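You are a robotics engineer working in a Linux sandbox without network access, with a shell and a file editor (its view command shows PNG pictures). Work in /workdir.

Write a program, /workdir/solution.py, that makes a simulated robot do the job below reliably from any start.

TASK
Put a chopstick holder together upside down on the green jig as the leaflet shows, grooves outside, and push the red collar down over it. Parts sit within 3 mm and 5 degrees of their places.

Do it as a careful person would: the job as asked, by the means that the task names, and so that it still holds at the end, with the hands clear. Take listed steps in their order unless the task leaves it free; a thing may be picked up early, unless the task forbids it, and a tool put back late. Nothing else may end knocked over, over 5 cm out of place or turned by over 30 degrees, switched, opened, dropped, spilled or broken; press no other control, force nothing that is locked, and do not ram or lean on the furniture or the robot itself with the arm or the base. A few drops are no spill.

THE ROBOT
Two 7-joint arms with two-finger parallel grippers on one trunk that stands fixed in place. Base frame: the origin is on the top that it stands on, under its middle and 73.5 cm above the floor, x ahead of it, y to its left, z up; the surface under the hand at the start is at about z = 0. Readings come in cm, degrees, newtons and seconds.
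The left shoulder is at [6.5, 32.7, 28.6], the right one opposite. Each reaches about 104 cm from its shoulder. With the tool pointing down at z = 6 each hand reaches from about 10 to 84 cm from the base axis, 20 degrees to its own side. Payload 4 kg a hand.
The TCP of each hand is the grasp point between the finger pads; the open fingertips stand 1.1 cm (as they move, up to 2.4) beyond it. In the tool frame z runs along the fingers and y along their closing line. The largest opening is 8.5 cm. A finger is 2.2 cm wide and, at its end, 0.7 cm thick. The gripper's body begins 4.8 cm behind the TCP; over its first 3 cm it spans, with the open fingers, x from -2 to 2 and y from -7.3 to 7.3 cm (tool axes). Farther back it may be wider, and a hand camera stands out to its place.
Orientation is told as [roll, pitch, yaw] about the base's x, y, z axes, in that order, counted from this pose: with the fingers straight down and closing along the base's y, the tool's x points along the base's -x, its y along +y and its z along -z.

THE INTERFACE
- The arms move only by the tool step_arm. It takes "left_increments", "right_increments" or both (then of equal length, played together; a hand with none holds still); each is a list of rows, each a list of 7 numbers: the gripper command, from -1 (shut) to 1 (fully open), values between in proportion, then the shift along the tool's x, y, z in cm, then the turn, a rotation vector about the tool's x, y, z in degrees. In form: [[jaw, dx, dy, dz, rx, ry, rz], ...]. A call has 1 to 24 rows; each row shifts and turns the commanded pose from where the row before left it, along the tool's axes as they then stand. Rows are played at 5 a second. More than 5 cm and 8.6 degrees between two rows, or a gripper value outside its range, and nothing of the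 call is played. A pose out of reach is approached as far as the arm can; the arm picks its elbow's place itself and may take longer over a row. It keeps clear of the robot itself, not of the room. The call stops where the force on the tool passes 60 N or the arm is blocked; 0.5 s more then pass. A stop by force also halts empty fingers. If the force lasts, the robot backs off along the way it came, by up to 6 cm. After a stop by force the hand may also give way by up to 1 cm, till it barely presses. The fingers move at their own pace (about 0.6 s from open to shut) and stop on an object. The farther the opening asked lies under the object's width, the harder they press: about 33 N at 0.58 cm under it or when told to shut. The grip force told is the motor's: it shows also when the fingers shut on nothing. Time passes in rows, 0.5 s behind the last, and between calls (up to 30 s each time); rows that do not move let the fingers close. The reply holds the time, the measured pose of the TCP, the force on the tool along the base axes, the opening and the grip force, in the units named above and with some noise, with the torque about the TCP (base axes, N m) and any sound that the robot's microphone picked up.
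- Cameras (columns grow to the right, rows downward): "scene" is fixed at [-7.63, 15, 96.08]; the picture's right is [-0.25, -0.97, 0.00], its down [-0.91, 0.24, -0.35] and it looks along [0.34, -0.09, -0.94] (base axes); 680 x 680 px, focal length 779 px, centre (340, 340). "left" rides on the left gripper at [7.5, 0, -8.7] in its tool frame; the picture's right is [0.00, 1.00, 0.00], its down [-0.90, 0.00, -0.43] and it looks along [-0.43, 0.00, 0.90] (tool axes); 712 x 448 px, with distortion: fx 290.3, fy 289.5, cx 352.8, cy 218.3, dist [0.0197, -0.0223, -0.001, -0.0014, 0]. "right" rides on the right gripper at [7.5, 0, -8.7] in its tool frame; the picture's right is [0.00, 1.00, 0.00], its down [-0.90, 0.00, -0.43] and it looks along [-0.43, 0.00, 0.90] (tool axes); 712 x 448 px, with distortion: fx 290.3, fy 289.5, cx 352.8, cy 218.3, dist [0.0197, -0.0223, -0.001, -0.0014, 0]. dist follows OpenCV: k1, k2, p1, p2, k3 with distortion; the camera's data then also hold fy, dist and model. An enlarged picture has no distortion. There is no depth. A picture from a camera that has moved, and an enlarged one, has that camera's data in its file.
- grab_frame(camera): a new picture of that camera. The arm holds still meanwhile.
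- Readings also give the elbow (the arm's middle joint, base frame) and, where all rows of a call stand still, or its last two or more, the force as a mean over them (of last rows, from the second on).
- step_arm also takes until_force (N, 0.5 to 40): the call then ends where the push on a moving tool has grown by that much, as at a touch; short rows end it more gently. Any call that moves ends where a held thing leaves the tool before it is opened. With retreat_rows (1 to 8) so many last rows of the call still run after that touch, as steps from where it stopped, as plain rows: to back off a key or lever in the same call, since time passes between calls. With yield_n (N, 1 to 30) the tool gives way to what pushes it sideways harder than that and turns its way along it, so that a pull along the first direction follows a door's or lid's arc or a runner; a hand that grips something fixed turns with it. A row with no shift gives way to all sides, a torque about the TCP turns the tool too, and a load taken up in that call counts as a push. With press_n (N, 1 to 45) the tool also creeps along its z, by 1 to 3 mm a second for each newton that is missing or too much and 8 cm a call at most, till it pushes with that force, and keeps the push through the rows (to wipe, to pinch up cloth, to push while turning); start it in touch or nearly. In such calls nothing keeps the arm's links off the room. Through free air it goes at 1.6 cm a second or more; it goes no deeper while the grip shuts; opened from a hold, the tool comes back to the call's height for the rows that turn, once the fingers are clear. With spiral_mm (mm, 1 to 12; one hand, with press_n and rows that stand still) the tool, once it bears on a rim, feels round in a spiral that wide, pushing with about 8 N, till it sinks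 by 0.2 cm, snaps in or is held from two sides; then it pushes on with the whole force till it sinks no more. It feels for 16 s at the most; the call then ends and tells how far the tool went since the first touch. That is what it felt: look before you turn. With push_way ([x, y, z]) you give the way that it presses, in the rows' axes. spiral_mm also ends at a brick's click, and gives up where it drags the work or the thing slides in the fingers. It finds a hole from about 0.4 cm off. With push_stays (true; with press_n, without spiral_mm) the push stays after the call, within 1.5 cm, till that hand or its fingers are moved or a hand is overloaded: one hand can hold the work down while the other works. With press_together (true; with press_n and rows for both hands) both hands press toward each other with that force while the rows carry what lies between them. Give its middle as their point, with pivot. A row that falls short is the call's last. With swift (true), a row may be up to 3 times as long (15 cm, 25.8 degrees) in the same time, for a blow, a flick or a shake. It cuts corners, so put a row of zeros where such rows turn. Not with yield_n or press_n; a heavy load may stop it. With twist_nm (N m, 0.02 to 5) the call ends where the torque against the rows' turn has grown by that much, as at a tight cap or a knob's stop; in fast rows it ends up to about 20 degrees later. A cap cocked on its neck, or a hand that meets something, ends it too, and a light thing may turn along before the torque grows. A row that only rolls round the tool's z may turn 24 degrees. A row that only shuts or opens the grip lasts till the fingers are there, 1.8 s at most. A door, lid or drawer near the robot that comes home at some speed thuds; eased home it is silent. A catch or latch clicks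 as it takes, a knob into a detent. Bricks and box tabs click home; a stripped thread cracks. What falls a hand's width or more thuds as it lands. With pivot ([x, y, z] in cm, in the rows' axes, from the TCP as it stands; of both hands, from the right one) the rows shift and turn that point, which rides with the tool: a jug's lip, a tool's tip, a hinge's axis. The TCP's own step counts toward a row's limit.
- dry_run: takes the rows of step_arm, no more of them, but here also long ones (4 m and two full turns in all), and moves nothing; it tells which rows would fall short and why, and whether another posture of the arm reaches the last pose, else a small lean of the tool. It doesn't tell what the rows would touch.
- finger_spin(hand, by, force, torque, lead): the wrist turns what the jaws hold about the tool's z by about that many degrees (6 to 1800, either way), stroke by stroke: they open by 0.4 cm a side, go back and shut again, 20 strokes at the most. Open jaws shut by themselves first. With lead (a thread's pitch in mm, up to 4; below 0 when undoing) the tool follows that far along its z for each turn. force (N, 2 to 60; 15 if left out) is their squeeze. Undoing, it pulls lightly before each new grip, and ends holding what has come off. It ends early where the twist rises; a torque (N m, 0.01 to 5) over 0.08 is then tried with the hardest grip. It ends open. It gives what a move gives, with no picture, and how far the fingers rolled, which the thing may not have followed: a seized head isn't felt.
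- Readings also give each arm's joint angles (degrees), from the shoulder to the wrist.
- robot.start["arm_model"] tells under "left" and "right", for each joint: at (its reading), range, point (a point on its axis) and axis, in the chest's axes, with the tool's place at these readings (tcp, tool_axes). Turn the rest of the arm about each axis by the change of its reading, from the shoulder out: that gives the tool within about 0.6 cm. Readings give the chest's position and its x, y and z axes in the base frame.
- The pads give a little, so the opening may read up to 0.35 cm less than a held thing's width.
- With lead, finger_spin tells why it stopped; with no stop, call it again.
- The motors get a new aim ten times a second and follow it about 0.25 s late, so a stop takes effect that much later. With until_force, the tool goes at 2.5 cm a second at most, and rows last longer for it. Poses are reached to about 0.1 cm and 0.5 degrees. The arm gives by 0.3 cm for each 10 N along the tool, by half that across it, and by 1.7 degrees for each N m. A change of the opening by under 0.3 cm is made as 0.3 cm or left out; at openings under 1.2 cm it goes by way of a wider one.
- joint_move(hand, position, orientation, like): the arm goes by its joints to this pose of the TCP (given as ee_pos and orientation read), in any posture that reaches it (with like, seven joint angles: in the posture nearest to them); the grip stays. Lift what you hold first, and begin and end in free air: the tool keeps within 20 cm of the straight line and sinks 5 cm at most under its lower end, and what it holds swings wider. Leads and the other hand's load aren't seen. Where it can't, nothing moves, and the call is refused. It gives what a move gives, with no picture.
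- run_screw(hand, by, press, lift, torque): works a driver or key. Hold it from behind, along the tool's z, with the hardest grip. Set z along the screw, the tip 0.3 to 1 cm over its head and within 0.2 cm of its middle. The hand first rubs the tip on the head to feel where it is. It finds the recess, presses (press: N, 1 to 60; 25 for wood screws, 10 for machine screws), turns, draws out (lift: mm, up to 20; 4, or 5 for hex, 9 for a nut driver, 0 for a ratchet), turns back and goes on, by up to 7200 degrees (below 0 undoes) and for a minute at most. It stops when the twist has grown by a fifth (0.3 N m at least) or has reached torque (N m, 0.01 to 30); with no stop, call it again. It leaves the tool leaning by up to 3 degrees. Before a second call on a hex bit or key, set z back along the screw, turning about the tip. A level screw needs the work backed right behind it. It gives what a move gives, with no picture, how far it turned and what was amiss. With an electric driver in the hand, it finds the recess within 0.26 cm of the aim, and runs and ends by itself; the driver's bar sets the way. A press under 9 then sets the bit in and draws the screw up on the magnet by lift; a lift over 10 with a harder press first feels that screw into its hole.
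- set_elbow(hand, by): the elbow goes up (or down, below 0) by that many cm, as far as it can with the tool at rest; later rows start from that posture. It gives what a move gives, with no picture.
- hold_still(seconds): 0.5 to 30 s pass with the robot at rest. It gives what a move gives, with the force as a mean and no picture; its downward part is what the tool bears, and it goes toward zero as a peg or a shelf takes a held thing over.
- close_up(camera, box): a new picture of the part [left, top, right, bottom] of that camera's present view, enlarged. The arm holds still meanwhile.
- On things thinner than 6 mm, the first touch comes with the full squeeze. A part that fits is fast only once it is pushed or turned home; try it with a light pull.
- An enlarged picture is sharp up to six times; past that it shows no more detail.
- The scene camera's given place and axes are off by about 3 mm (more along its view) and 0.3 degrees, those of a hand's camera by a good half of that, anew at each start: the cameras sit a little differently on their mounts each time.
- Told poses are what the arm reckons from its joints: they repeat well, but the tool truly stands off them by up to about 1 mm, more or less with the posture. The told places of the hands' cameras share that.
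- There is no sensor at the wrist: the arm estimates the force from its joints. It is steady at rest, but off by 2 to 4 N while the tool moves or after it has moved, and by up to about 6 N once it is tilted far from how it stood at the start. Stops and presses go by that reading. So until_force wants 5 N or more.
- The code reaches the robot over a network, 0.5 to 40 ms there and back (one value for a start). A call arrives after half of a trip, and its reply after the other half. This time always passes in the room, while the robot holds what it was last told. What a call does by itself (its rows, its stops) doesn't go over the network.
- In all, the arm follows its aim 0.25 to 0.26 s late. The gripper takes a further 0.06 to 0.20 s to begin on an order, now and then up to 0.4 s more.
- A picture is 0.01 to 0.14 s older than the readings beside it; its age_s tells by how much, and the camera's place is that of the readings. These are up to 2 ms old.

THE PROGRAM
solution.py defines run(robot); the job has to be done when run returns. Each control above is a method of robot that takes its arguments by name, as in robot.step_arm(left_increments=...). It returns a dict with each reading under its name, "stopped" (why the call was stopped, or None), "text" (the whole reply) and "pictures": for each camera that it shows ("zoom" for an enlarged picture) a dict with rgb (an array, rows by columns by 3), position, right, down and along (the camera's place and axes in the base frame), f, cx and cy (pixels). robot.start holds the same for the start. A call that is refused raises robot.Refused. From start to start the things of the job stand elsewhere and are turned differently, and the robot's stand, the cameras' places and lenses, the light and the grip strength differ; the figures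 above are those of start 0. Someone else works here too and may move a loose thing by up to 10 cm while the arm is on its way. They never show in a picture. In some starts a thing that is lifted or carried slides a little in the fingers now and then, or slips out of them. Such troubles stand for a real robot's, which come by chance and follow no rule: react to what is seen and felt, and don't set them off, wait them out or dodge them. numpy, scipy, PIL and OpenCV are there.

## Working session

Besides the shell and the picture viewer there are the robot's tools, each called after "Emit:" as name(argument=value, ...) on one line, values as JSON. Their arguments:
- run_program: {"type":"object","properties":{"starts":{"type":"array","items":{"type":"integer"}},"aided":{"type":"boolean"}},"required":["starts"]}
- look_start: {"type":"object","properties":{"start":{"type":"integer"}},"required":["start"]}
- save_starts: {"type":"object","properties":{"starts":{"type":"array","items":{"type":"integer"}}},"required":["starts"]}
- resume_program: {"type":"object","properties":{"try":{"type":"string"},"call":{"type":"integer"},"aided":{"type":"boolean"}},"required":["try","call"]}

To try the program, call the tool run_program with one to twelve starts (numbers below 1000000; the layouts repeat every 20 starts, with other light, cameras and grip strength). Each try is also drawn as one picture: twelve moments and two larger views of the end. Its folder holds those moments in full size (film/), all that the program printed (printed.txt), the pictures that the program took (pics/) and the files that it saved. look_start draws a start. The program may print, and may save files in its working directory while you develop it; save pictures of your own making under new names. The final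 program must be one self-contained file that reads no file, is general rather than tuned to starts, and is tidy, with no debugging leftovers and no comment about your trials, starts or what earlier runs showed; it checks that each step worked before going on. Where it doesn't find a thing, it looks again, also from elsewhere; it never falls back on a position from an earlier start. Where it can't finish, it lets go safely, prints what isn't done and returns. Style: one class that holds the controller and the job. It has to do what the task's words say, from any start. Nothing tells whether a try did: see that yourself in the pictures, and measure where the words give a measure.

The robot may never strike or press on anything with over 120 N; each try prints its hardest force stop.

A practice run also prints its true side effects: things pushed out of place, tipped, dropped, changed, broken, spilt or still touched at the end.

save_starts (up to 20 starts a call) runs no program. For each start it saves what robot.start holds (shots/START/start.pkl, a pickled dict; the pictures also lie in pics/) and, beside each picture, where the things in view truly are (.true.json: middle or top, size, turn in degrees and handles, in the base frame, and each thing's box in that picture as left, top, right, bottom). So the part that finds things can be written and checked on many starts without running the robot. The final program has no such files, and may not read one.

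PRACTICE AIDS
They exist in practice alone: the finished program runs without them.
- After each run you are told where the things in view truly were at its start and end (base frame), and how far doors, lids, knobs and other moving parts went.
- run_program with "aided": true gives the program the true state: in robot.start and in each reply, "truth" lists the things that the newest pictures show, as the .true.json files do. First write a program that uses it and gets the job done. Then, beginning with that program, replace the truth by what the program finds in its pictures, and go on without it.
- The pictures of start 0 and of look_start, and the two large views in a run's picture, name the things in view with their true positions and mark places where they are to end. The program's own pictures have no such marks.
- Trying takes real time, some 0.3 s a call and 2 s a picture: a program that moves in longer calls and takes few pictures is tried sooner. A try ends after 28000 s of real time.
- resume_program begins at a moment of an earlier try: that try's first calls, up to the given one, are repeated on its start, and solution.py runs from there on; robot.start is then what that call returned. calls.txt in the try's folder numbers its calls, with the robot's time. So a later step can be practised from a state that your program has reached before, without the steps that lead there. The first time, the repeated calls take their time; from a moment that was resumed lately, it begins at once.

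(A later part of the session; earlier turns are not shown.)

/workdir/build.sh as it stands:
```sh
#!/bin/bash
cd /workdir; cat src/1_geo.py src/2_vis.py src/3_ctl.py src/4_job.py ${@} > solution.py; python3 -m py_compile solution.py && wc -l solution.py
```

```bash
cd /workdir && sed -n 1,270p src/4_job.py
```

```text
    # ------------------------------------------------------------------------ finding things

    def find_jig(self):
        """Finds the jig and returns the wide views that show it."""
        for number in range(3):
            self.first_views = self.survey(number)
            views = list(self.first_views.values())
            fit = search(views, JIG, [turn(z=angle) for angle in range(-40, 50, 10)], (0.6, 0.6, 0.1, 0.3, 0.3, 7))[0]
            if fit.merit > 0.37:
                self.jig, self.first_survey = shift(*fit.pose[:2, 3]) @ turn(z=offset(np.eye(4), fit.pose)[5]), number
                return views
        raise RuntimeError('the jig is not to be seen')

    def prepare(self, hand):
        """Makes this hand the working one. The first time, its camera is calibrated on the jig."""
        self.use(hand)
        for start in 0, 30, 60:
            if hand in self.lens:
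                break
            poses = [self.jig @ turn(z=start + 90 * k) @ shift(3.5, 0, (21, 27)[k % 2]) @ DOWN for k in range(4)]
            poses = [pose for pose in poses if self.margin(hand, [pose]) > 1]
            views = []
            for pose in sorted(poses, key=lambda pose: self.posture(hand, pose)[0][6]):
                self.travel(pose)
                views.append(self.picture(carry(self.jig, JIG.edges.points)))
            fit = calibrate(views, self.jig, self.screens()) if len(views) > 2 else None
            if fit and fit.share > 0.7:
                self.lens[hand], self.jig_from[hand] = fit.lens, fit.pose
        if hand not in self.lens:
            raise RuntimeError(f'the {hand} camera could not measure the jig')
        self.jig = self.jig_from[hand]

    def screens(self, jig=False):
        """The solids of the stands and of the parts on the jig, and on request those of the jig itself."""
        parts = self.mounted + [Record(thing=JIG, rest=np.eye(4))] * jig
        solids = [planes for part in parts for planes in placed(part.thing.solids, self.jig @ part.rest)]
        return solids + [stand.solid for stand in self.stands]

    def take_stock(self, views, thing, fallen=False):
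        """Fits of the loose parts of a kind in wide views, best first: as they are laid out or, on request, in any pose."""
        base, screens = shift(z=STANDS[thing.name][0]), self.screens(jig=True)
        attitudes = [base @ turn(z=angle) for angle in range(0, 180, 12)]
        if fallen and thing.grooved:
            on_edge = shift(z=thing.foot / 2 - 0.3) @ turn(x=90 + SIDE_LEAN) @ inv(thing.middle)
            attitudes += [base @ turn(z=angle) @ on_edge for angle in range(0, 360, 12)]
        fits = search(views, thing, attitudes, (0.6, 0.6, 0.1, 0.5, 0.5, 8), screens)
        fits += hunt(views, thing, screens) if fallen else []
        mounted = [(self.jig @ part.rest @ part.thing.middle)[:3, 3] for part in self.mounted]
        return [fit for fit in distinct(fits) if fit.merit > 0.3 and all(norm(fit.middle - middle) > 2 for middle in mounted)]

    def note_layout(self):
        """Finds the jig, the parts and the stands under them."""
        views = self.find_jig()
        for thing in FLOOR, NARROW, WIDE, COLLAR:
            self.loose += self.take_stock(views, thing)[:2 if thing.grooved else 1]
        for part in self.loose:
            ground = shift(*part.pose[:2, 3]) @ turn(z=offset(np.eye(4), part.pose)[5])
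            blocks = [carry(ground, points) for points in STANDS[part.thing.name][1]]
            self.stands += [Record(points=points, solid=solid(points)) for points in blocks]

    def look_round(self, thing, number):
        """Searches the table anew for parts of a kind; where the first look was from the same place, only among the changes."""
        views = self.survey(number)
        for place, view in views.items():
            if place in self.first_views:
                view.interest = changes(self.first_views[place], view)
            for part in self.mounted:
                if part.thing is thing:
                    outline = cv2.convexHull(np.int32(project(view, carry(self.jig @ part.rest, thing.edges.points))))
                    cv2.fillConvexPoly(view.interest, outline, 0)
        return self.take_stock(list(views.values()), thing, fallen=True)

    def examine(self, thing, pose, grasp):
        """Measures a loose thing from close by; returns its pose, None if it is not there, and the views."""
        views = self.look(thing, pose, grasp)
        middle, screens = shift(*(pose @ thing.middle)[:3, 3]), self.screens(jig=True)
        options = [pose, pose @ COLLAR_TURNED_OVER] if thing is COLLAR else [pose]
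        fit = max((match(views, thing, option, middle, (1.1, 1.1, 0.6, 5, 5, 5), screens) for option in options),
                  key=lambda fit: fit.share)
        return grounded(thing, fit.pose) if fit.share > CONVINCING_SHARE else None, views

    @staticmethod
    def grooves_first(views, thing, pose):
        """A side's pose turned so that x points out of the grooved face."""
        if not thing.grooved:
            return pose
        poses = pose, pose @ turn(z=180)
        contrasts = [groove_contrast(views, thing, option) for option in poses]
        return poses[np.argmax([0.05 if contrast is None else contrast for contrast in contrasts])]

    def inspect(self, thing, plan):
        """Measures a part on the jig; None if it is not there."""
        self.prepare(plan.hand)
        pose = self.jig @ plan.seat
        views = self.look(thing, pose, pose @ plan.grasp)
        if thing is FLOOR:
            spread = 0.3, 0.3, 0.8, 3, 3, 45
        elif thing is COLLAR:
            pose, spread = pose @ shift(z=1.7), (0.3, 0.3, 2.7, 4, 4, 2)
        else:
            pose, spread = pose @ shift(z=0.7) @ turn(y=1.5), (0.15, 0.3, 1, 6, 2, 1)
        fit = match(views, thing, pose, pose, spread, self.screens(jig=True))
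        sunken = thing is FLOOR and fit.pose[2, 3] < CORE_TOP - 0.12
        bare_core = sunken and redness(views, FLOOR, fit.pose) < 1.22 * redness(views, JIG, self.jig)
        return fit.pose if fit.share > CONVINCING_SHARE and not bare_core else None

    # ------------------------------------------------------------------------ picking up

    @staticmethod
    def sites(thing):
        """Where a part may be pinched. A site is the fingertips' place, with z back along the fingers.

        Each comes with the width there, its worth, and whether the part can go from there to its seat in the same hand.
        """
        if thing is COLLAR:
            handles = [turn(z=angle) @ shift(6.4, 0, 0.15) for angle in (0, 180)]
            return ([(handle, thing.width, 0, True) for handle in handles]
                    + [(COLLAR_TURNED_OVER @ handle, thing.width, -15, False) for handle in handles])
        if thing is FLOOR:
            return [(turn(z=angle) @ shift(z=tip), thing.width, worth, True)
                    for angle in range(0, 360, 90) for tip, worth in ((-0.7, 0), (0.08, -6))]
        sites = [(turn(z=angle) @ shift(-0.8, 0, SIDE_LENGTH - depth), thing.width, worth, True)
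                 for angle in (90, -90) for depth, worth in ((2.1, 0), (1.3, -6))]
        for along, flip in product((5, 3.5, 6.5, 2), (0, 180)):
            width, worth = thing.foot - 0.1 * (along - 1.1), -15 - 0.5 * abs(along - 4.5)
            across, facing = shift(z=along) @ turn(z=flip), turn(y=90) @ turn(z=180)
            sites.append((across @ turn(z=90) @ shift(width / 2 - 2) @ facing, thing.width, worth, False))
            sites += [(across @ shift(-tip) @ facing, width, worth + 3 * tip - 3, False) for tip in (0.8, 0.22, 0.08)]
        return sites

    def surroundings(self, thing, pose):
        """Points on what is near a part: the table, the jig, the stands, the other parts and the robot itself."""
        middle = (pose @ thing.middle)[:3, 3]
        jig = block(8, 8, BOARD_TOP), block(5.2, 5.2, RIM_TOP), block(2.7, 2.7, CORE_TOP + FLOOR_THICKNESS * bool(self.mounted))
        points = [block(9, 9, 0)[::2] + middle * (1, 1, 0), carry(self.jig, np.vstack(jig))]
        points += MAST_AND_ARM_FEET + [stand.points for stand in self.stands]
        points += [carry(self.jig @ part.rest, part.thing.edges.points) for part in self.mounted]
        points += [carry(part.pose, part.thing.edges.points) for part in self.loose if norm(part.middle - middle) > 3]
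        if self.loads[OTHER[self.hand]]:
            points.append(carry(self.aim[OTHER[self.hand]] @ shift(z=-3), block(1, 2, 5)))
        points = np.vstack(points)
        return points[norm(points[:, :2] - middle[:2], axis=1) < 24]

    def grasps(self, thing, pose):
        """The grasps that leave the hand clear of a part's surroundings. A grasp is the tool's pose in the part's frame."""
        points = self.surroundings(thing, pose)
        for number, ((site, width, worth, direct), lean) in enumerate(product(self.sites(thing), (0, -8, 8, -16, 16, -24, 24))):
            corner = 1.1 * np.sin(np.radians(abs(lean)))
            grasp = site @ shift(z=corner) @ turn(y=lean) @ shift(z=fingertip(width)) @ DOWN
            tool, opening = pose @ grasp, min(FULL_GAP, width + (2.2 if thing is COLLAR else 1.4))
            tilt = np.degrees(np.arccos(np.clip(-tool[2, 2], -1, 1)))
            if tilt < (100 if tool[2, 3] > LOOK_HEIGHT + 3 else 52):
                near, hand = carry(inv(tool), points), finger_solids(opening)
                room = clearance(near, hand[::2] + [CAMERA_BODY])
                if room > 0 and clearance(near, hand[1::2] + finger_solids(width)[1::2]) > -0.1:
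                    yield Record(grasp=grasp, width=width, opening=opening, direct=direct, number=number,
                                 worth=worth + 2 * min(3, room) - 0.2 * abs(lean) - 0.1 * tilt)

    def destinations(self, thing, seat, plan):
        """Where a grasp may take a part: its seat, in any of its equal turns, or else a meeting of the hands.

        Each comes with the room that the joints have there.
        """
        if plan.direct:
            for angle in range(0, 360, {FLOOR.name: 90, COLLAR.name: 180}.get(thing.name, 360)):
                rest = seat @ turn(z=angle)
                put = self.jig @ rest @ plan.grasp
                yield rest, self.margin(plan.hand, [put] + self.lookouts(thing, self.jig @ rest, put))
            return
        sign = SIDE_OF[plan.hand]
        ahead, height, tilt = (31, 23, 45) if thing.grooved else (40, 40, 90)
        free = [site @ shift(z=fingertip(width)) @ DOWN for site, width, worth, _ in self.sites(thing)
                if worth == 0 and norm(offset(site, plan.grasp)[:3]) > 3]
        for aside in sorted((-8, -2, 4), key=lambda y: -abs(y - self.jig[1, 3])):
            tool = shift(ahead, aside, height) @ turn(x=-tilt * sign) @ turn(z=-90 * sign) @ DOWN
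            meeting = tool @ inv(plan.grasp)
            rooms = [self.margin(OTHER[plan.hand], [take] + self.lookouts(thing, meeting, take)) for take in meeting @ free]
            yield meeting, min(self.margin(plan.hand, [tool, tool @ shift(z=-7)]), max(rooms))

    def plan(self, thing, pose, seat, hands=('left', 'right')):
        """The hand, grasp and destination with the most room for the joints and around the hand."""
        plans, best = [], None
        for grasp, hand in product(list(self.grasps(thing, pose)), hands):
            plan = Record(**vars(grasp), hand=hand, key=(thing.name, hand, grasp.number))
            reach = norm((pose @ plan.grasp)[:2, 3] - SHOULDER[:2] * (1, SIDE_OF[hand]))
            plan.worth += (hand == self.hand) - 0.1 * max(0, reach - 55) - 8 * self.failed_grasps.count(plan.key)
            plans += [plan] * (plan.direct or len(hands) > 1)
        for plan in sorted(plans, key=lambda plan: -plan.worth):
            if best and plan.worth + 10 <= best.merit:
                break
            pick = pose @ plan.grasp
            room = self.margin(plan.hand, [pick] + self.lookouts(thing, pose, pick))
            for rest, there in self.destinations(thing, seat, plan) if room > 1 else ():
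                if there > 1 and (not best or plan.worth + min(room, there) > best.merit):
                    best = Record(**vars(plan), merit=plan.worth + min(room, there), seat=rest, way=None)
        best = best or len(hands) > 1 and self.plan_drag(thing, pose)
        if not best:
            raise RuntimeError(f'no hand can get at the {thing.name}')
        return best

    def plan_drag(self, thing, pose):
        """The hand, its pose and the way to slide a lying part into the open under the shut fingertips; else None."""
        points, body = self.surroundings(thing, pose), carry(pose, thing.edges.points)
        if body[:, 2].max() > 7.5:
            return None
        obstacles, plans = KDTree(points[points[:, 2] > 0, :2]), []

        def gain(way):
            room = [min(3.0, obstacles.query((body + share * way)[:, :2])[0].min()) for share in (0.5, 1)]
            return sum(np.sqrt(room)) + 0.04 * min(40, len(list(self.grasps(thing, shift(*way) @ pose)))) - 0.25 * norm(way)

        way = max((carry(turn(z=angle), [length, 0, 0]) for angle in range(0, 360, 45) for length in (1.5, 3.5, 7)), key=gain)
        for hand, yaw in product(SIDE_OF, range(0, 360, 45)):
            tool = shift(z=fingertip(0)) @ shift(*(pose @ thing.middle)[:3, 3]) @ turn(z=yaw) @ DOWN
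            ends = [tool, shift(*way) @ tool]
            free = min(clearance(carry(inv(end), points), finger_solids(0) + [CAMERA_BODY]) for end in ends)
            if free > 0 and self.margin(hand, ends + self.lookouts(thing, pose, tool)) > 1:
                plans.append(Record(hand=hand, grasp=inv(pose) @ tool, way=way, merit=min(free, 1) + 0.01 * tool[0, 0]))
        return max(plans, key=lambda plan: plan.merit, default=None)

    def drag(self, pose, plan):
        """Slides a lying part along the plan's way, and returns where it should be then."""
        self.travel(raised(pose @ plan.grasp, LOOK_HEIGHT))
        self.jaws(0)
        self.feel(pose @ plan.grasp)
        if norm(offset(pose @ plan.grasp, self.measured())[:3]) < 3.5:
            self.play(self.line(shift(*plan.way) @ self.aim[self.hand], 0.4), press_n=7)
        self.aim[self.hand] = self.measured()
        self.park()
        return shift(*plan.way) @ pose

    def pick(self, thing, pose, plan):
        """Closes the fingers on a part, without moving it yet."""
        grasp = pose @ plan.grasp
        self.failed_grasps.append(plan.key)
        self.travel(raised(grasp @ shift(z=-5), LOOK_HEIGHT))
        self.jaws(plan.opening)
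        if self.feel(grasp @ shift(z=-3.5), 10, 1):
            self.feel(grasp)
        if norm(offset(grasp, self.measured())[:3]) > 0.25:
            raise RuntimeError(f'the fingers met something on their way to the {thing.name}')
        self.jaws(0)
        if abs(self.gap() - plan.width + 0.05) > 0.25:
            raise RuntimeError(f'the fingers did not close on the {thing.name}')
        self.failed_grasps.pop()
        self.loads[self.hand] = Record(thing=thing, grip=inv(plan.grasp), width=plan.width, source=pose)

    def take(self, thing, pose, plan):
        """Picks a part for its seat and returns the plan. In case of a mishap the collar is to go back to the table."""
        self.pick(thing, pose, plan)
        home = self.homes.setdefault(thing.name, pose)
        if thing is COLLAR:
            self.held.source = home
        return plan

    def pass_over(self, thing, pose, seat, plan):
        """Picks a fallen part up as it lies and gives it to the other hand the right way round; returns that hand's plan."""
        giver, taker, meeting = plan.hand, OTHER[plan.hand], plan.seat
        if taker not in self.lens:
            self.prepare(taker)
            self.prepare(giver)
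        self.pick(thing, pose, plan)
        self.convey(meeting)
        self.hand = taker
        pose, _ = self.examine(thing, meeting, meeting @ self.plan(thing, meeting, seat, [taker]).grasp)
        if pose is None:
            raise RuntimeError(f'the {thing.name} is not seen in the {giver} hand')
        taking = self.plan(thing, pose, seat, [taker])
        self.pick(thing, pose, taking)
```

```bash
cd /workdir && sed -n 271,530p src/4_job.py; cat src/dev.py src/dev_falls.py src/dev_drop.py src/dev_resume.py; cat lg.sh ev.sh rec.sh
```

```text
        self.held.source = self.homes.get(thing.name, self.loads[giver].source)
        self.hand = giver
        self.release(plan.opening)
        self.move(self.aim[giver] @ shift(z=-7), 1.5)
        self.prepare(taker)
        return taking

    # ------------------------------------------------------------------------ carrying

    def holding_at(self, pose):
        """The tool's pose that brings the held part to this one."""
        return pose @ inv(self.held.grip)

    def measure_grip(self):
        """Measures how the part lies between the fingers now, and tells how far it has moved since the last time."""
        thing, before = self.held.thing, self.held.grip
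        view = self.picture(carry(self.measured() @ before, thing.edges.points))
        tool = self.measured()
        pads = tool @ shift(z=fingertip(self.held.width) - 0.6)
        across, roll = (0.2, 0.3) if self.held.width < 1 else (0.5, 4 if self.held.width > 3 else 0.3)
        screens = self.screens(jig=True)
        fits = [refine([view], thing, tool @ before, pads, (across, 0.08, 0.3, roll, 3, 0.4), screens)]
        for slide, tilt in (0.6, 6), (1.1, 12), (0.9, 35):
            fits.append(match([view], thing, tool @ shift(z=slide - 0.3) @ before, pads, (across, 0.08, slide, roll, tilt, 0.4), screens))
        fit = fits[np.argmax([fit.share - 0.015 * i for i, fit in enumerate(fits)])]
        if fit.share < CONVINCING_SHARE:
            raise RuntimeError(f'the {thing.name} is not seen in the hand')
        self.held.grip = inv(tool) @ fit.pose
        return norm(carry(self.held.grip, thing.edges.points) - carry(before, thing.edges.points), axis=1).max()

    def hover(self, pose):
        """Holds the part at this pose, going by where it really sits in the hand."""
        for _ in range(3):
            moved = self.measure_grip()
            self.move(self.holding_at(pose), 1)
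            if moved < 0.25:
                break

    def convey(self, pose):
        """Draws the held part up out of where it rests, and carries it to this pose no higher than need be."""
        self.move(shift(z=3) @ self.aim[self.hand], 1)
        self.travel(self.holding_at(pose), TRAVEL_HEIGHT + 2 if self.held.thing.grooved else LOOK_HEIGHT + 1)

    def bring(self, pose):
        self.convey(pose)
        self.hover(pose)

    def lowest_fingertip(self, tool):
        width = self.held.width
        return carry(inv(self.jig) @ tool, box((-1.1, 1.1), (-width / 2, width / 2), [fingertip(width)]))[:, 2].min()

    def lower(self, pose, force=7):
        """Lowers the held part to this pose and tells whether it got there."""
        target = self.holding_at(pose)
        return self.feel(target, force, 0.3) or norm(offset(target, self.measured())[:3]) < 0.2

    # ------------------------------------------------------------------------ the steps

    def set_floor(self, seat):
        """Threads the floor on the pin as far as the fingers can go, and lets it slide onto the core."""
        over = seat @ shift(z=3)
        self.bring(over)
        for _ in range(3):
            rest = max(0.03, CORE_TOP + 0.08 - self.lowest_fingertip(self.holding_at(seat)))
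            self.move(self.holding_at(seat @ shift(z=1.5)), 0.7)
            if self.lower(seat @ shift(z=rest)):
                self.release(FLOOR.width + 0.8)
                return self.move(shift(z=5) @ self.aim[self.hand], 1.5)
            self.move(self.holding_at(over), 0.7)
            self.hover(over)
        raise RuntimeError('the floor does not go on the pin')

    def set_side(self, seat):
        """Lowers a side into the jig's trough till the inner finger is just over the floor, and leans it on the core."""
        over, upright = seat @ shift(1.2, 0, 3.8), turn(y=1.5)
        miss = offset(seat, self.measured() @ self.held.grip)
        in_trough = norm(miss[:3]) < 1.2 and norm(miss[3:]) < 12
        if not in_trough:
            self.bring(over)
        for attempt in range(3):
            rest = max(0.0, CORE_TOP + FLOOR_THICKNESS + 0.1 - self.lowest_fingertip(self.holding_at(seat)))
            if attempt or not in_trough:
                self.move(self.holding_at(seat @ shift(z=2.8) @ upright), 0.7)
            if self.lower(seat @ shift(z=rest + 0.3) @ upright, 9) and self.lower(seat @ shift(z=rest), 9):
                tool = self.holding_at(seat @ shift(z=rest))
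                self.release(1.3)
                for inwards in 0.45, 0.1:
                    self.move(seat @ shift(-inwards) @ inv(seat) @ tool, 0.15)
                return self.move(shift(z=5) @ self.aim[self.hand], 1.5)
            self.move(self.holding_at(seat @ shift(z=2.8) @ upright), 0.7)
            self.move(self.holding_at(over), 0.7)
            self.hover(over)
        raise RuntimeError('the side does not go into the trough')

    def scoop(self, seat, corner):
        """The collar's poses that gather the sides' tops: one corner dips round two sides and draws them in,
        till the opposite corner comes down outside the other two."""
        x, y = corner
        angle = offset(self.jig, seat)[5]
        return [self.jig @ shift(x * out, y * out, SIDE_TOP + height) @ turn(-y * tilt, x * tilt) @ turn(z=angle)
                for out, height, tilt in SCOOP]

    def set_collar(self, seat):
        over = shift(z=SIDE_TOP + 2.5 - COLLAR_SEAT) @ seat
        self.bring(over)
        corners = [corner for corner in ((1, 1), (-1, -1), (1, -1), (-1, 1))
                   if self.margin(self.hand, [self.holding_at(self.scoop(seat, corner)[1])]) > 1]
        for corner in corners[:2]:
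            path = self.scoop(seat, corner)
            self.move(self.holding_at(path[0]), 1)
            if all(self.lower(pose, 15) for pose in path[1:]):
                self.measure_grip()
                miss = offset(path[-1], self.measured() @ self.held.grip)
                if miss[2] < 0.25 and norm(miss[3:5]) < 3:
                    if self.lower(shift(z=0.6) @ seat, 8):
                        self.feel(self.holding_at(seat), 8, 0.1)
                    height = offset(seat, self.measured() @ self.held.grip)[2]
                    self.release(COLLAR.width + 1.8)
                    self.move(shift(z=8) @ self.aim[self.hand], 1.5)
                    return self.push_collar(seat, height)
            self.move(shift(z=3) @ self.aim[self.hand], 0.5)
            self.hover(over)
        raise RuntimeError('the collar does not go over the sides')

    def push_collar(self, seat, height):
        """Pushes on the collar's frame with one fingertip on either side of the holder."""
        opening = 7.0
        tools = [seat @ shift(z=COLLAR_THICKNESS + fingertip(opening)) @ turn(z=angle) @ DOWN for angle in range(0, 360, 90)]
        tool = max(tools, key=lambda pose: self.margin(self.hand, [pose]) - 0.01 * abs(offset(self.aim[self.hand], pose)[5]))
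        self.travel(raised(tool, LOOK_HEIGHT))
        self.jaws(opening)
        self.feel(shift(z=height + 0.4) @ tool, 10, 0.6)
        self.feel(shift(z=-0.1) @ tool, 15, 0.1)
        self.move(raised(self.aim[self.hand], LOOK_HEIGHT), 1.5)

    def is_seated(self, thing, seat, pose):
        if pose is None:
            return False
        miss = offset(self.jig @ seat, pose)
        if thing is FLOOR:
            return norm(miss[:2]) < 0.2 and abs(miss[2]) < 0.2 and norm(miss[3:5]) < 5 and abs(miss[5]) < 3
        if thing is COLLAR:
            return norm(miss[:2]) < 0.25 and -0.35 < miss[2] < 0.12 and norm(miss[3:]) < 3
        across = offset(self.jig @ seat @ thing.middle, pose @ thing.middle)[1]
        return abs(miss[0]) < 0.2 and abs(across) < 0.2 and miss[2] < 0.2 and abs(miss[3]) < 1.5 and abs(miss[5]) < 3

    def choose_part(self, thing, seat):
        """Takes from the noted parts of this kind the one on the seat's side of the jig, and returns its pose; else None."""
        wanted = seat[0, 3] + seat[1, 3]
        part = max((part for part in self.loose if part.thing is thing), key=lambda part: wanted * part.middle[1], default=None)
        self.loose = [other for other in self.loose if other is not part]
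        return part and part.pose

    def leads(self, thing, lead):
        """Poses where a part may be: the given one, then what new looks round the table show."""
        if lead is not None:
            yield lead
        for number in range(3):
            yield from [fit.pose for fit in self.look_round(thing, self.first_survey + number)[:3]]

    def fetch(self, thing, seat, lead):
        """Follows the leads till a part of this kind is really there, and returns its pose."""
        for pose in self.leads(thing, lead):
            try:
                plan = self.plan(thing, pose, seat)
            except RuntimeError:
                continue
            self.prepare(plan.hand)
            pose, views = self.examine(thing, pose, pose @ plan.grasp)
            if pose is not None:
                self.loose = [part for part in self.loose if norm(part.middle - (pose @ thing.middle)[:3, 3]) > 3]
                return self.grooves_first(views, thing, pose)
        raise LookupError(f'no {thing.name} is to be seen within reach')

    def is_done(self, thing, plan):
        """Looks at a seat and, if the collar is there, pushes it home; returns the part's pose and whether it sits."""
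        pose = self.inspect(thing, plan)
        for _ in range(3 if thing is COLLAR else 0):
            if pose is not None and not self.is_seated(thing, plan.seat, pose):
                self.push_collar(self.jig @ plan.seat, offset(self.jig @ plan.seat, pose)[2])
                pose = self.inspect(thing, plan)
        return pose, self.is_seated(thing, plan.seat, pose)

    def mount(self, step):
        """Brings one part to its seat, unless it is there already, and sees that it sits. After a mishap it is looked for anew."""
        thing, seat = step.thing, step.seat
        put = {FLOOR.name: self.set_floor, COLLAR.name: self.set_collar}.get(thing.name, self.set_side)
        lead, mishap, step.rest = None if step.plan else self.choose_part(thing, seat), None, None
        for attempt in range(ATTEMPTS + 1):
            try:
                pose, seated = self.is_done(thing, step.plan) if step.plan else (None, False)
                if seated:
                    step.rest = inv(self.jig) @ pose
                    return
                if attempt == ATTEMPTS:
                    break
                if pose is None:
                    pose = lead = self.fetch(thing, seat, None if attempt % 4 == 3 else lead)
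                plan = self.plan(thing, pose, seat)
                self.prepare(plan.hand)
                if plan.way is not None:
                    lead = self.drag(pose, plan)
                    continue
                step.plan = self.take(thing, pose, plan) if plan.direct else self.pass_over(thing, pose, seat, plan)
                put(self.jig @ step.plan.seat)
                mishap = f'the {thing.name} does not sit in its place'
            except self.mishaps as error:
                mishap, sides_disturbed = error, thing is COLLAR and self.held
                self.let_go()
                for side in self.steps[1:-1] if sides_disturbed else ():
                    self.mount(side)
        raise RuntimeError(mishap)

    def withdraw(self):
        """Opens the working hand a little, and draws it back and up."""
        self.release(max(self.opening[self.hand], self.gap() + 0.8))
        self.play(self.line(self.aim[self.hand] @ shift(z=-4), 1.5))
        self.play(self.line(raised(self.aim[self.hand], TRAVEL_HEIGHT), 1.5))

    def let_go(self):
        """Sets down what is held where it came from, and takes the hands away."""
        if self.loads[OTHER[self.hand]]:
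            self.withdraw()
            with suppress(*self.mishaps):
                self.park()
            self.hand = OTHER[self.hand]
        for _ in range(3):
            with suppress(*self.mishaps):
                if self.held:
                    self.bring(shift(z=3.5) @ self.held.source)
                    if self.lower(self.held.source):
                        self.release(self.held.width + 0.8)
        with suppress(*self.mishaps):
            if self.held:
                self.lower(self.held.source)
        self.withdraw()

    def work(self):
        try:
            self.use('right')
            self.note_layout()
            for step in self.steps:
                self.mount(step)
            print('The holder is put together and the collar is pushed down.')
        except (LookupError, *self.mishaps) as error:
            print(f"Not done: {', '.join(step.name for step in self.steps if step.rest is None)} ({error}).")
            self.let_go()
        try:
            self.park()
        except self.mishaps as error:
            print(f'The hand could not be parked ({error}).')


def run(robot):
    Assembler(robot).work()


import pickle, traceback, time, functools
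np.set_printoptions(precision=2, suppress=True, linewidth=200)
LOG = open('log.txt', 'w')
def log(*a): print(*a, file=LOG, flush=True)
SAVED, CUR, NOTES = [], {}, []
def _truth(j, thing, pose):
    T = [t for t in (CUR.get('truth') or []) if thing.name in t['name']]
    if not T or pose is None: return ''
    c = (pose @ thing.middle)[:3, 3]; t = min(T, key=lambda t: norm(c - t['centre']))
    return f"TRUE {np.array(t['centre']) - j.jig[:3, 3]} y{t['yaw']} t{t['tilt']} err {c - t['centre']}"
def _wrap(name, after=None):
    f = getattr(Assembler, name)
    @functools.wraps(f)
    def g(self, *a, **k):
        CUR.setdefault('stack', []).append(name); n = len(SAVED)
        try: r = f(self, *a, **k)
        except Exception as e:
            if not getattr(e, 'seen', 0):
                e.seen = 1; log('  !!', CUR['calls'], self.reading['time'], '/'.join(CUR['stack']), repr(e)[:200]); NOTES.append(str(e)[:60])
                if not isinstance(e, (RuntimeError, self.robot.Refused)): log(traceback.format_exc())
            raise
        finally: CUR['stack'].pop()
        if after: log(f"{CUR['calls']} {self.reading['time']:.0f}s v{n}-{len(SAVED)} {self.hand[0]} {name}", after(self, r, *a, **k))
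        return r
    setattr(Assembler, name, g)
_match = match
def match(views, thing, pose, pivot, spread, screens=(), count=3000):
    r = _match(views, thing, pose, pivot, spread, screens, count); CUR['share'] = round(r.share, 2)
    if len(views) < 3: SAVED[-1].setdefault('fits', []).append((thing.name, pose, pivot, r.pose, r.share, list(screens)))
    return r
_gc = groove_contrast
def groove_contrast(*a):
    r = _gc(*a); CUR['g'] = (CUR.get('g', ()) + (r if r is None else round(float(r), 2),))[-2:]; return r
_wrap('examine', lambda j, r, th, p, g: f"{th.name} {CUR['share']} {None if r[0] is None else offset(p, r[0])} at {(p @ th.middle)[:3, 3] - j.jig[:3, 3]} {_truth(j, th, r[0])}")
_gf = Assembler.grooves_first
def _gf2(v, th, p):
    r = _gf(v, th, p)
    if th.grooved: log('   grooves', CUR.get('g'))
    return r
Assembler.grooves_first = staticmethod(_gf2)
_wrap('inspect', lambda j, r, th, p: f"{th.name} {CUR['share']} {None if r is None else offset(j.jig @ p.seat, r)} ok={j.is_seated(th, p.seat, r)} {_truth(j, th, r)}")
_wrap('measure_grip', lambda j, r: f"{CUR['share']} moved {r:.2f} total {offset(np.eye(4), inv(shift(z=1.7)) @ j.held.grip @ CUR['grasp'] @ shift(z=1.7))} {_truth(j, j.held.thing, j.measured() @ j.held.grip)}")
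_wrap('plan', lambda j, r, *a: (CUR.update(grasp=r.grasp), f"{r.key} {r.merit:.1f} {'' if r.direct else 'OVER'}" if r.way is None else f"DRAG {r.hand} {r.way}")[1])
_wrap('take_stock', lambda j, r, v, th, **k: th.name + ' ' + ' '.join(f"{(p.middle - j.jig[:3, 3]).round().astype(int)}{p.merit:.2f}" for p in r[:4]))
_wrap('pick', lambda j, r, *a: f"gap {j.gap()}")
_pc = Assembler.push_collar
def _pc2(j, seat, h):
    T = j.robot.grab_frame(camera='scene').get('truth') or []
    log('before push', round(h, 2), [(t['centre'], t['tilt']) for t in T if 'collar' in t['name']]); return _pc(j, seat, h)
Assembler.push_collar = _pc2
_wrap('push_collar', lambda j, r, *a: '')
for _n in ('mount', 'fetch', 'prepare', 'survey', 'travel', 'set_floor', 'set_side', 'set_collar', 'pass_over', 'bring', 'hover', 'let_go', 'park', 'lower', 'drag', 'convey'): _wrap(_n)
def run(robot):
    j = Assembler(robot); CUR['calls'] = 0
    class R:
        def __getattr__(s, n):
            f = getattr(robot, n)
            if n in ('Refused', 'start'): return f
            def g(**k):
                CUR['calls'] += 1; r = f(**k); CUR['truth'] = r.get('truth')
                if r.get('stopped'): log('   stop', CUR['calls'], '/'.join(CUR.get('stack', [])[1:]), r[j.hand + '_ee_pos'], r[j.hand + '_force'], r['stopped'][:70])
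                for l in r['text'].split('\n'):
                    if 'sound' in l or 'heard' in l: log('   snd', CUR['calls'], l[:100])
                if n in ('grab_frame', 'close_up') and k['camera'] != 'scene':
                    p = dict(r['pictures']['zoom' if n == 'close_up' else k['camera']]); p['rgb'] = cv2.imencode('.png', p['rgb'])[1]
                    SAVED.append(dict(p=p, hand=j.hand, tool=j.measured(), gap=j.gap(), truth=r.get('truth'), lens=j.lens.get(j.hand), jig=j.jig, tag=CUR['stack'][-1]))
                return r
            return g
    j.robot = R(); t0 = time.process_time()
    try: j.work()
    except Exception: log(traceback.format_exc()); print('EXC')
    log('cpu', round(time.process_time() - t0), 'pics', len(SAVED)); print([n.replace('the ', '')[:34] for n in NOTES])
    pickle.dump(SAVED, open('views.pkl', 'wb'))

def fall(self, pose, rng):
    """emulates a slip at a random moment of the carry"""
    start = self.aim[self.hand]; hand = self.hand
    a, b = raised(start, 27), raised(self.holding_at(pose), 27)
    self.move(shift(z=3) @ start, 1)
    path = self.line(a, 3)
    qa, qb = self.posture(hand, a)[0], self.posture(hand, b)[0]
    n = int(max(abs(qb - qa)[[0, 6]].sum() / 6.5, norm((b - a)[:3, 3]) / 3)) + 1
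    up = len(path)
    across = [self.forward(hand, qa + (qb - qa) * (i + 1) / n)[0] for i in range(n)]
    down = [shift(z=-3 * (i + 1)) @ b for i in range(2)]
    path += across + down
    u = rng.uniform()
    k = int(rng.integers(0, up + 1)) if u < 0.35 else int(rng.integers(up, up + n)) if u < 0.9 else len(path) - int(rng.integers(0, 3))
    path = path[:k] + (path[k:k + 4] + [path[-1]] * 4)[:4]
    self.loads[hand] = None
    if k > 18: self.play(path[:k - 4]); path, k = path[k - 4:], 4
    P = [self.aim[hand]] + path
    rows = [[-1.0 if i < k - 1 else -0.65, *offset(p, q).tolist()] for i, (p, q) in enumerate(zip(P, P[1:]))]
    self.take_reading(self.robot.step_arm(**{hand + '_increments': rows}), P[-1]); self.opening[hand] = 1.5
    self.robot.hold_still(seconds=1.5)
    log('DROP', path[max(k - 1, 0)][:3, 3] - self.jig[:3, 3], round(u, 2))

_bring = Assembler.bring
def _dropping(self, pose):
    name = self.held.thing.name
    rng = CUR.setdefault('rng', np.random.default_rng(int(self.robot.start['pictures']['scene']['rgb'].sum())))
    todo = CUR.setdefault('todo', {k: list(v) for k, v in DROPS.items()})
    fresh = 'let_go' not in CUR['stack'] and 'pass_over' not in CUR['stack'] and CUR.get('dropped') != len(self.mounted)
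    if fresh and todo.get(name) and todo[name].pop(0):
        CUR['dropped'] = len(self.mounted)
        fall(self, pose, rng)
        T = self.robot.grab_frame(camera='scene').get('truth') or []
        log('LANDED', name, [(np.array(t['centre']) - self.jig[:3, 3], t['yaw'], t['tilt']) for t in T if name in t['name']])
        self.jaws(0)
        raise RuntimeError('test drop')
    return _bring(self, pose)
Assembler.bring = _dropping
DROPS = {'floor': [1], 'collar': [1]}

# resumes a try in which a side lies on the table: state is injected from the known geometry
_work = Assembler.work
def _resumed(self):
    import json, glob
    side_seat = shift(SEAT_RADIUS, 0, BOARD_TOP) @ turn(y=-SIDE_LEAN)
    self.hand = 'left'; self.withdraw(); self.park(); self.hand = 'right'; self.withdraw(); self.park()
    self.find_jig(); self.first_views = {}
    J = shift(*self.jig[:3, 3])
    T = self.robot.grab_frame(camera='scene').get('truth') or []
    log([(t['name'][0], np.array(t['centre']) - J[:3, 3], t['tilt']) for t in T])
    cases = [c for f in sorted(glob.glob('/workdir/v/fallen?.pkl')) for c in pickle.load(open(f, 'rb'))]
    for th, x, y in (FLOOR, -8, 19), (NARROW, 4, 27.5), (NARROW, 4, -27.5), (WIDE, 4, 17), (WIDE, 4, -17):
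        self.stands += [Record(points=(q := carry(J @ shift(x, y), b)), solid=solid(q)) for b in STANDS[th.name][1]]
    for t in T:
        r = np.array(t['centre']) - J[:3, 3]; th = NARROW if 'narrow' in t['name'] else WIDE if 'wide' in t['name'] else None
        if 'floor' in t['name'] and norm(r[:2]) < 1: self.mounted.append(Record(thing=FLOOR, rest=shift(z=CORE_TOP)))
        if th and norm(r[:2]) < 3.6 and t['tilt'] < 6: self.mounted.append(Record(thing=th, rest=turn(z=90 * round(np.arctan2(r[1], r[0]) / np.pi * 2)) @ side_seat))
        if th and abs(r[0] - 4) < .3 and abs(r[2] - 7.1) < .15: self.loose.append(Record(thing=th, pose=shift(*t['centre'][:2], 1.2), middle=np.array(t['centre'])))
    for c in cases:
        if c[0] in RESUME and norm(np.array(c[4]['centre']) - J[:3, 3] - RESUME[c[0]][0]) < 1 and any(norm(np.array(c[4]['centre']) - t['centre']) < .5 for t in T):
            th = NARROW if 'narrow' in c[1] else WIDE
            self.choose_part = lambda *a: grounded(th, c[3])
            log('case', c[0]); self.mount(th, turn(z=RESUME[c[0]][1]) @ side_seat); print('mounted'); break
    self.park()
Assembler.work = _resumed
RESUME = {'020_start0': ((-2.9, -17.1, .3), 180), '020_start1': ((10.3, -11.9, 1.8), -90), '019_start13': ((10.9, -3.3, .3), -90), '019_start9': ((-2.7, 15.3, .3), 90), '019_start11': ((-2.6, -21.5, .3), 180)}
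_init = Assembler.__init__
def _init2(self, robot):
    if 'arm_model' not in robot.start: print('no model'); robot.start['arm_model'] = pickle.load(open('/workdir/shots/0/start.pkl', 'rb'))['arm_model']
    _init(self, robot)
Assembler.__init__ = _init2
#!/bin/bash
# lg.sh run [pattern]
grep -v " plan \| pick gap" runs/$1/log.txt | sed -e 's/\[ */[/g; s/  */ /g; s/ \]/]/g; s/narrow side/N/g; s/wide side/W/g; s/measure_grip/mg/; s/RuntimeError//' | cut -c1-${W:-190}
#!/bin/bash
for d in runs/$1_start*; do r=$(basename $d); o=$(W=400 ./lg.sh $r | grep "stop\|!!\|snd\|examine.*None None\|examine.* None (\|[0-9]\] ok=False\|Traceback" | sed -e 's/stopped[^:]*: the held thing.*/LEFT/; s/stopped[^:]*: the force on the tool changed.*/TOUCH/; s/ TRUE.*//' | grep -v "slipped out\|snd.*thud" | cut -c1-120); [ -n "$o" ] && echo "== ${r#*start}" && echo "$o"; done; true
#!/bin/bash
# rec.sh RUN : the log from each mishap to the next good seat
sed -e 's/array//g; s/\[ */[/g; s/  */ /g; s/ \]/]/g; s/narrow side/N/g; s/wide side/W/g; s/measure_grip/mg/; s/RuntimeError//; s/ TRUE.* err/ err/; s/stopped[^:]*: the force on the tool changed.*/TOUCH/; s/stopped[^:]*: the held thing.*/LEFT/' runs/$1/log.txt | awk '/!!|stop|LANDED/{on=1} on{print} /ok=True/{on=0}' | grep -v "test drop\|snd\|pick gap" | awk '/ plan /{if($0~/OVER/||1){p=$6 $7 $8 $9 $10; if(p==q) next; q=p}} {print}' | cut -c1-${W:-135}
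```

```bash
cd /workdir && cp -r src src_026 && ./build.sh src/dev.py && df -h . | tail -1 && du -sh runs
```

```text
1355 solution.py
/dev/vda        252G  5.6G   76G   7% /
3.9G	runs
```

Emit:
run_program(starts=[80,81,83,84,87,90], aided=true)

```text
start 80: the program ran to its end; ended at 537 s after 298 calls; force stops 0; side effects: none; picture: runs/026_start80/film.png
truly, at the start (base frame, cm): wide side middle [34.0, 18.0, 7.1], turned -90.0 degrees; narrow side middle [34.0, 28.5, 7.1], turned -90.0 degrees; wide side middle [34.0, -16.0, 7.1], turned -90.0 degrees; narrow side middle [34.0, -26.5, 7.1], turned -90.0 degrees; square floor middle [22.0, 20.0, 1.9], turned -70.0 degrees; red collar middle [6.5, -13.1, 0.8], turned 19.0 degrees; leaflet middle [50.4, -6.7, 13.3], turned -93.0 degrees
truly, at the end (base frame, cm): wide side middle [32.9, 1.0, 7.7], turned 90.0 degrees; narrow side middle [30.0, 3.9, 7.7], turned 180.0 degrees; wide side middle [27.1, 1.0, 7.7], turned -90.0 degrees; narrow side middle [30.0, -1.9, 7.7], turned 0.0 degrees; square floor middle [30.0, 1.0, 12.0], turned 180.0 degrees; red collar middle [30.0, 1.0, 10.4], turned 90.0 degrees
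The holder is put together and the collar is pushed down.
[]

start 81: the program ran to its end; ended at 556 s after 306 calls; force stops 0; side effects: none; picture: runs/026_start81/film.png
truly, at the start (base frame, cm): wide side middle [39.0, 13.0, 7.1], turned -90.0 degrees; narrow side middle [39.0, 23.5, 7.1], turned -90.0 degrees; wide side middle [39.0, -21.0, 7.1], turned -90.0 degrees; narrow side middle [39.0, -31.5, 7.1], turned -90.0 degrees; square floor middle [27.0, 15.0, 1.9], turned -70.0 degrees; red collar middle [16.6, -14.1, 0.8], turned -38.0 degrees; leaflet middle [59.0, -11.7, 13.3], turned -86.0 degrees
truly, at the end (base frame, cm): wide side middle [37.9, -4.0, 7.7], turned 90.0 degrees; narrow side middle [35.0, -1.1, 7.7], turned -180.0 degrees; wide side middle [32.1, -4.0, 7.7], turned -90.0 degrees; narrow side middle [35.0, -6.9, 7.7], turned 0.0 degrees; square floor middle [35.0, -4.0, 12.0], turned 180.0 degrees; red collar middle [35.0, -4.0, 10.4], turned -90.0 degrees
The holder is put together and the collar is pushed down.
['wide side slipped out of fingers']

start 83: the program ran to its end; ended at 532 s after 287 calls; force stops 0; side effects: none; picture: runs/026_start83/film.png
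truly, at the start (base frame, cm): wide side middle [34.0, 18.0, 7.1], turned -90.0 degrees; narrow side middle [34.0, 28.5, 7.1], turned -90.0 degrees; wide side middle [34.0, -16.0, 7.1], turned -90.0 degrees; narrow side middle [34.0, -26.5, 7.1], turned -90.0 degrees; square floor middle [22.0, 20.0, 1.9], turned -70.0 degrees; red collar middle [18.8, -16.9, 0.8], turned -16.0 degrees; leaflet middle [52.9, -10.3, 13.3], turned -89.0 degrees; glue bottle middle [60.0, -43.0, 8.8], turned -105.0 degrees
truly, at the end (base frame, cm): wide side middle [32.9, 1.0, 7.7], turned 90.0 degrees; narrow side middle [30.0, 3.9, 7.7], turned -180.0 degrees; wide side middle [27.1, 1.0, 7.7], turned -90.0 degrees; narrow side middle [30.0, -2.0, 7.7], turned 0.0 degrees; square floor middle [30.0, 1.0, 12.0], turned -180.0 degrees; red collar middle [30.0, 1.0, 10.4], turned -90.0 degrees
The holder is put together and the collar is pushed down.
[]

start 84: the program ran to its end; ended at 490 s after 277 calls; force stops 0; side effects: none; picture: runs/026_start84/film.png
truly, at the start (base frame, cm): wide side middle [39.0, 28.0, 7.1], turned -90.0 degrees; narrow side middle [39.0, 38.5, 7.1], turned -90.0 degrees; wide side middle [39.0, -6.0, 7.1], turned -90.0 degrees; narrow side middle [39.0, -16.5, 7.1], turned -90.0 degrees; square floor middle [27.0, 30.0, 1.9], turned -70.0 degrees; red collar middle [25.0, -20.8, 0.8], turned -81.0 degrees; leaflet middle [61.3, 12.8, 13.3], turned -87.0 degrees; g clamp middle [64.0, 58.0, 1.3], turned -70.0 degrees
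truly, at the end (base frame, cm): wide side middle [37.9, 11.0, 7.7], turned 90.0 degrees; narrow side middle [35.0, 13.9, 7.7], turned 180.0 degrees; wide side middle [32.1, 11.0, 7.7], turned -90.0 degrees; narrow side middle [35.0, 8.1, 7.7], turned 0.0 degrees; square floor middle [35.0, 11.0, 12.0], turned -90.0 degrees; red collar middle [35.0, 11.0, 10.4], turned -90.0 degrees
The holder is put together and the collar is pushed down.
[]

start 87: the program ran to its end; ended at 494 s after 275 calls; force stops 0; side effects: none; picture: runs/026_start87/film.png
truly, at the start (base frame, cm): wide side middle [39.0, 18.0, 7.1], turned -90.0 degrees; narrow side middle [39.0, 28.5, 7.1], turned -90.0 degrees; wide side middle [39.0, -16.0, 7.1], turned -90.0 degrees; narrow side middle [39.0, -26.5, 7.1], turned -90.0 degrees; square floor middle [27.0, 20.0, 1.9], turned -70.0 degrees; red collar middle [19.2, -16.7, 0.8], turned 73.0 degrees; leaflet middle [60.5, 3.7, 13.3], turned -79.0 degrees; g clamp middle [64.0, 48.0, 1.3], turned -70.0 degrees
truly, at the end (base frame, cm): wide side middle [37.9, 1.0, 7.7], turned 90.0 degrees; narrow side middle [35.0, 3.9, 7.7], turned 180.0 degrees; wide side middle [32.1, 1.0, 7.7], turned -90.0 degrees; narrow side middle [35.0, -1.9, 7.7], turned 0.0 degrees; square floor middle [35.0, 1.0, 11.9], turned -90.0 degrees; red collar middle [35.0, 1.0, 10.4], turned 90.0 degrees
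The holder is put together and the collar is pushed down.
[]

start 90: the program ran to its end; ended at 528 s after 299 calls; force stops 0; side effects: none; picture: runs/026_start90/film.png
truly, at the start (base frame, cm): wide side middle [39.0, 33.0, 7.1], turned -90.0 degrees; narrow side middle [39.0, 43.5, 7.1], turned -90.0 degrees; wide side middle [39.0, -1.0, 7.1], turned -90.0 degrees; narrow side middle [39.0, -11.5, 7.1], turned -90.0 degrees; square floor middle [27.0, 35.0, 1.9], turned -70.0 degrees; red collar middle [21.4, -7.8, 0.8], turned 118.0 degrees; leaflet middle [56.8, 25.8, 13.3], turned -94.0 degrees
truly, at the end (base frame, cm): wide side middle [37.9, 16.0, 7.7], turned 90.0 degrees; narrow side middle [35.0, 18.9, 7.7], turned -180.0 degrees; wide side middle [32.1, 16.0, 7.7], turned -90.0 degrees; narrow side middle [35.0, 13.1, 7.7], turned 0.0 degrees; square floor middle [35.0, 16.0, 12.0], turned -180.0 degrees; red collar middle [35.0, 16.0, 10.4], turned 90.0 degrees
The holder is put together and the collar is pushed down.
[]
```

```bash
cd /workdir && ./ev.sh 026 && ./build.sh src/dev.py src/dev_falls.py src/dev_drop.py
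```

```text
== 80
199 392s v34-36 r inspect W 0.95 [-0.02 -0.03 0.27 -5.56 0.09 0.12] ok=False
== 81
 stop 184 set_side/bring/convey [39.01, -20.29, 16.27] [-0.6, 0.4, 0.3] LEFT
== 90
236 441s v39-41 l inspect W 0.95 [-0.01 -0.04 0.28 -5.49 0.03 -0.02] ok=False
1395 solution.py
```

Emit:
run_program(starts=[82,85,86,88,89,91], aided=true)

```text
start 82: the program ran to its end; ended at 970 s after 505 calls; force stops 0; side effects: none; picture: runs/027_start82/film.png
truly, at the start (base frame, cm): wide side middle [34.0, 38.0, 7.1], turned -90.0 degrees; narrow side middle [34.0, 48.5, 7.1], turned -90.0 degrees; wide side middle [34.0, 4.0, 7.1], turned -90.0 degrees; narrow side middle [34.0, -6.5, 7.1], turned -90.0 degrees; square floor middle [22.0, 40.0, 1.9], turned -70.0 degrees; red collar middle [12.5, -0.8, 0.8], turned 103.0 degrees; leaflet middle [56.8, 27.9, 13.3], turned -95.0 degrees; glue bottle middle [60.0, -23.0, 8.8], turned -105.0 degrees
truly, at the end (base frame, cm): wide side middle [32.9, 21.0, 7.7], turned 90.0 degrees; narrow side middle [30.0, 23.9, 7.7], turned 180.0 degrees; wide side middle [27.1, 21.0, 7.7], turned -90.0 degrees; narrow side middle [30.0, 18.1, 7.7], turned 0.0 degrees; square floor middle [30.0, 21.0, 12.0], turned -90.0 degrees; red collar middle [30.0, 21.0, 10.4], turned -90.0 degrees
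The holder is put together and the collar is pushed down.
['test drop', 'test drop', 'left hand was stopped: stopped in ', 'pose is out of reach of left hand', 'pose is out of reach of left hand', 'pose is out of reach of left hand']

start 85: the program ran to its end; ended at 789 s after 417 calls; force stops 0; side effects: none; picture: runs/027_start85/film.png
truly, at the start (base frame, cm): wide side middle [34.0, 18.0, 7.1], turned -90.0 degrees; narrow side middle [34.0, 28.5, 7.1], turned -90.0 degrees; wide side middle [34.0, -16.0, 7.1], turned -90.0 degrees; narrow side middle [34.0, -26.5, 7.1], turned -90.0 degrees; square floor middle [22.0, 20.0, 1.9], turned -70.0 degrees; red collar middle [6.3, -17.4, 0.8], turned 107.0 degrees; leaflet middle [55.1, 4.7, 13.3], turned -105.0 degrees
truly, at the end (base frame, cm): wide side middle [32.9, 1.0, 7.7], turned 90.0 degrees; narrow side middle [30.0, 3.9, 7.7], turned -180.0 degrees; wide side middle [27.1, 1.0, 7.7], turned -90.0 degrees; narrow side middle [30.0, -1.9, 7.7], turned 0.0 degrees; square floor middle [30.0, 1.0, 12.0], turned -90.0 degrees; red collar middle [30.0, 1.0, 10.4], turned 90.0 degrees
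The holder is put together and the collar is pushed down.
['test drop', 'test drop']

start 86: the program ran to its end; ended at 1753 s after 613 calls; force stops 0; side effects: none; picture: runs/027_start86/film.png
truly, at the start (base frame, cm): wide side middle [39.0, 23.0, 7.1], turned -90.0 degrees; narrow side middle [39.0, 33.5, 7.1], turned -90.0 degrees; wide side middle [39.0, -11.0, 7.1], turned -90.0 degrees; narrow side middle [39.0, -21.5, 7.1], turned -90.0 degrees; square floor middle [27.0, 25.0, 1.9], turned -70.0 degrees; red collar middle [24.9, -25.3, 0.8], turned 176.0 degrees; leaflet middle [57.5, 3.4, 13.3], turned -84.0 degrees; g clamp middle [64.0, 53.0, 1.3], turned -70.0 degrees
truly, at the end (base frame, cm): wide side middle [39.0, 23.1, 7.1], turned -90.0 degrees; narrow side middle [39.0, 33.5, 7.1], turned -90.0 degrees; wide side middle [39.0, -11.0, 7.1], turned -90.0 degrees; narrow side middle [39.0, -21.5, 7.1], turned -90.0 degrees; square floor middle [35.5, 15.8, 1.3], turned 176.0 degrees; red collar middle [24.9, -25.3, 0.8], turned 176.0 degrees
Not done: the floor, the left narrow side, the right narrow side, the near wide side, the far wide side, the collar (the floor slipped out of the fingers).
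['test drop', 'floor slipped out of fingers', 'floor slipped out of fingers']

start 88: the program ran to its end; ended at 553 s after 305 calls; force stops 0; side effects: none; picture: runs/027_start88/film.png
truly, at the start (base frame, cm): wide side middle [39.0, 23.0, 7.1], turned -90.0 degrees; narrow side middle [39.0, 33.5, 7.1], turned -90.0 degrees; wide side middle [39.0, -11.0, 7.1], turned -90.0 degrees; narrow side middle [39.0, -21.5, 7.1], turned -90.0 degrees; square floor middle [27.0, 25.0, 1.9], turned -70.0 degrees; red collar middle [24.1, -27.0, 0.8], turned 46.0 degrees; leaflet middle [55.3, 11.8, 13.3], turned -93.0 degrees
truly, at the end (base frame, cm): wide side middle [37.9, 6.0, 7.7], turned 90.0 degrees; narrow side middle [35.0, 8.9, 7.7], turned -180.0 degrees; wide side middle [32.1, 6.0, 7.7], turned -90.0 degrees; narrow side middle [35.0, 3.1, 7.7], turned 0.0 degrees; square floor middle [35.0, 6.0, 12.0], turned -180.0 degrees; red collar middle [35.0, 6.0, 10.4], turned 90.0 degrees
The holder is put together and the collar is pushed down.
['test drop', 'test drop']

start 89: the program ran to its end; ended at 835 s after 446 calls; force stops 0; side effects: none; picture: runs/027_start89/film.png
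truly, at the start (base frame, cm): wide side middle [39.0, 23.0, 7.1], turned -90.0 degrees; narrow side middle [39.0, 33.5, 7.1], turned -90.0 degrees; wide side middle [39.0, -11.0, 7.1], turned -90.0 degrees; narrow side middle [39.0, -21.5, 7.1], turned -90.0 degrees; square floor middle [27.0, 25.0, 1.9], turned -70.0 degrees; red collar middle [15.8, -2.0, 0.8], turned -63.0 degrees; leaflet middle [59.5, 16.8, 13.3], turned -94.0 degrees
truly, at the end (base frame, cm): wide side middle [37.9, 6.0, 7.7], turned 90.0 degrees; narrow side middle [35.0, 8.9, 7.7], turned 180.0 degrees; wide side middle [32.1, 6.0, 7.7], turned -90.0 degrees; narrow side middle [35.0, 3.1, 7.7], turned 0.0 degrees; square floor middle [35.0, 6.0, 12.0], turned 0.0 degrees; red collar middle [35.0, 6.0, 10.4], turned -90.0 degrees
The holder is put together and the collar is pushed down.
['test drop', 'wide side slipped out of fingers', 'test drop']

start 91: the program ran to its end; ended at 898 s after 426 calls; force stops 0; side effects: hj collar is still touched; picture: runs/027_start91/film.png
truly, at the start (base frame, cm): wide side middle [39.0, 13.0, 7.1], turned -90.0 degrees; narrow side middle [39.0, 23.5, 7.1], turned -90.0 degrees; wide side middle [39.0, -21.0, 7.1], turned -90.0 degrees; narrow side middle [39.0, -31.5, 7.1], turned -90.0 degrees; square floor middle [27.0, 15.0, 1.9], turned -70.0 degrees; red collar middle [12.1, -18.0, 0.8], turned -126.0 degrees; leaflet middle [59.1, -5.8, 13.3], turned -87.0 degrees
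truly, at the end (base frame, cm): wide side middle [38.2, -3.9, 7.7], turned 90.0 degrees; narrow side middle [35.0, -1.0, 7.7], turned -180.0 degrees; wide side middle [31.8, -3.9, 7.7], turned -90.0 degrees; narrow side middle [35.0, -7.2, 7.7], turned 0.0 degrees; square floor middle [35.0, -4.0, 12.0], turned 90.0 degrees; red collar middle [2.1, -26.2, 4.2], turned -138.0 degrees
Not done: the collar (no collar is to be seen within reach).
['test drop', 'test drop', 'no hand can get at collar', 'no hand can get at collar', 'no collar is to be seen within rea']
```

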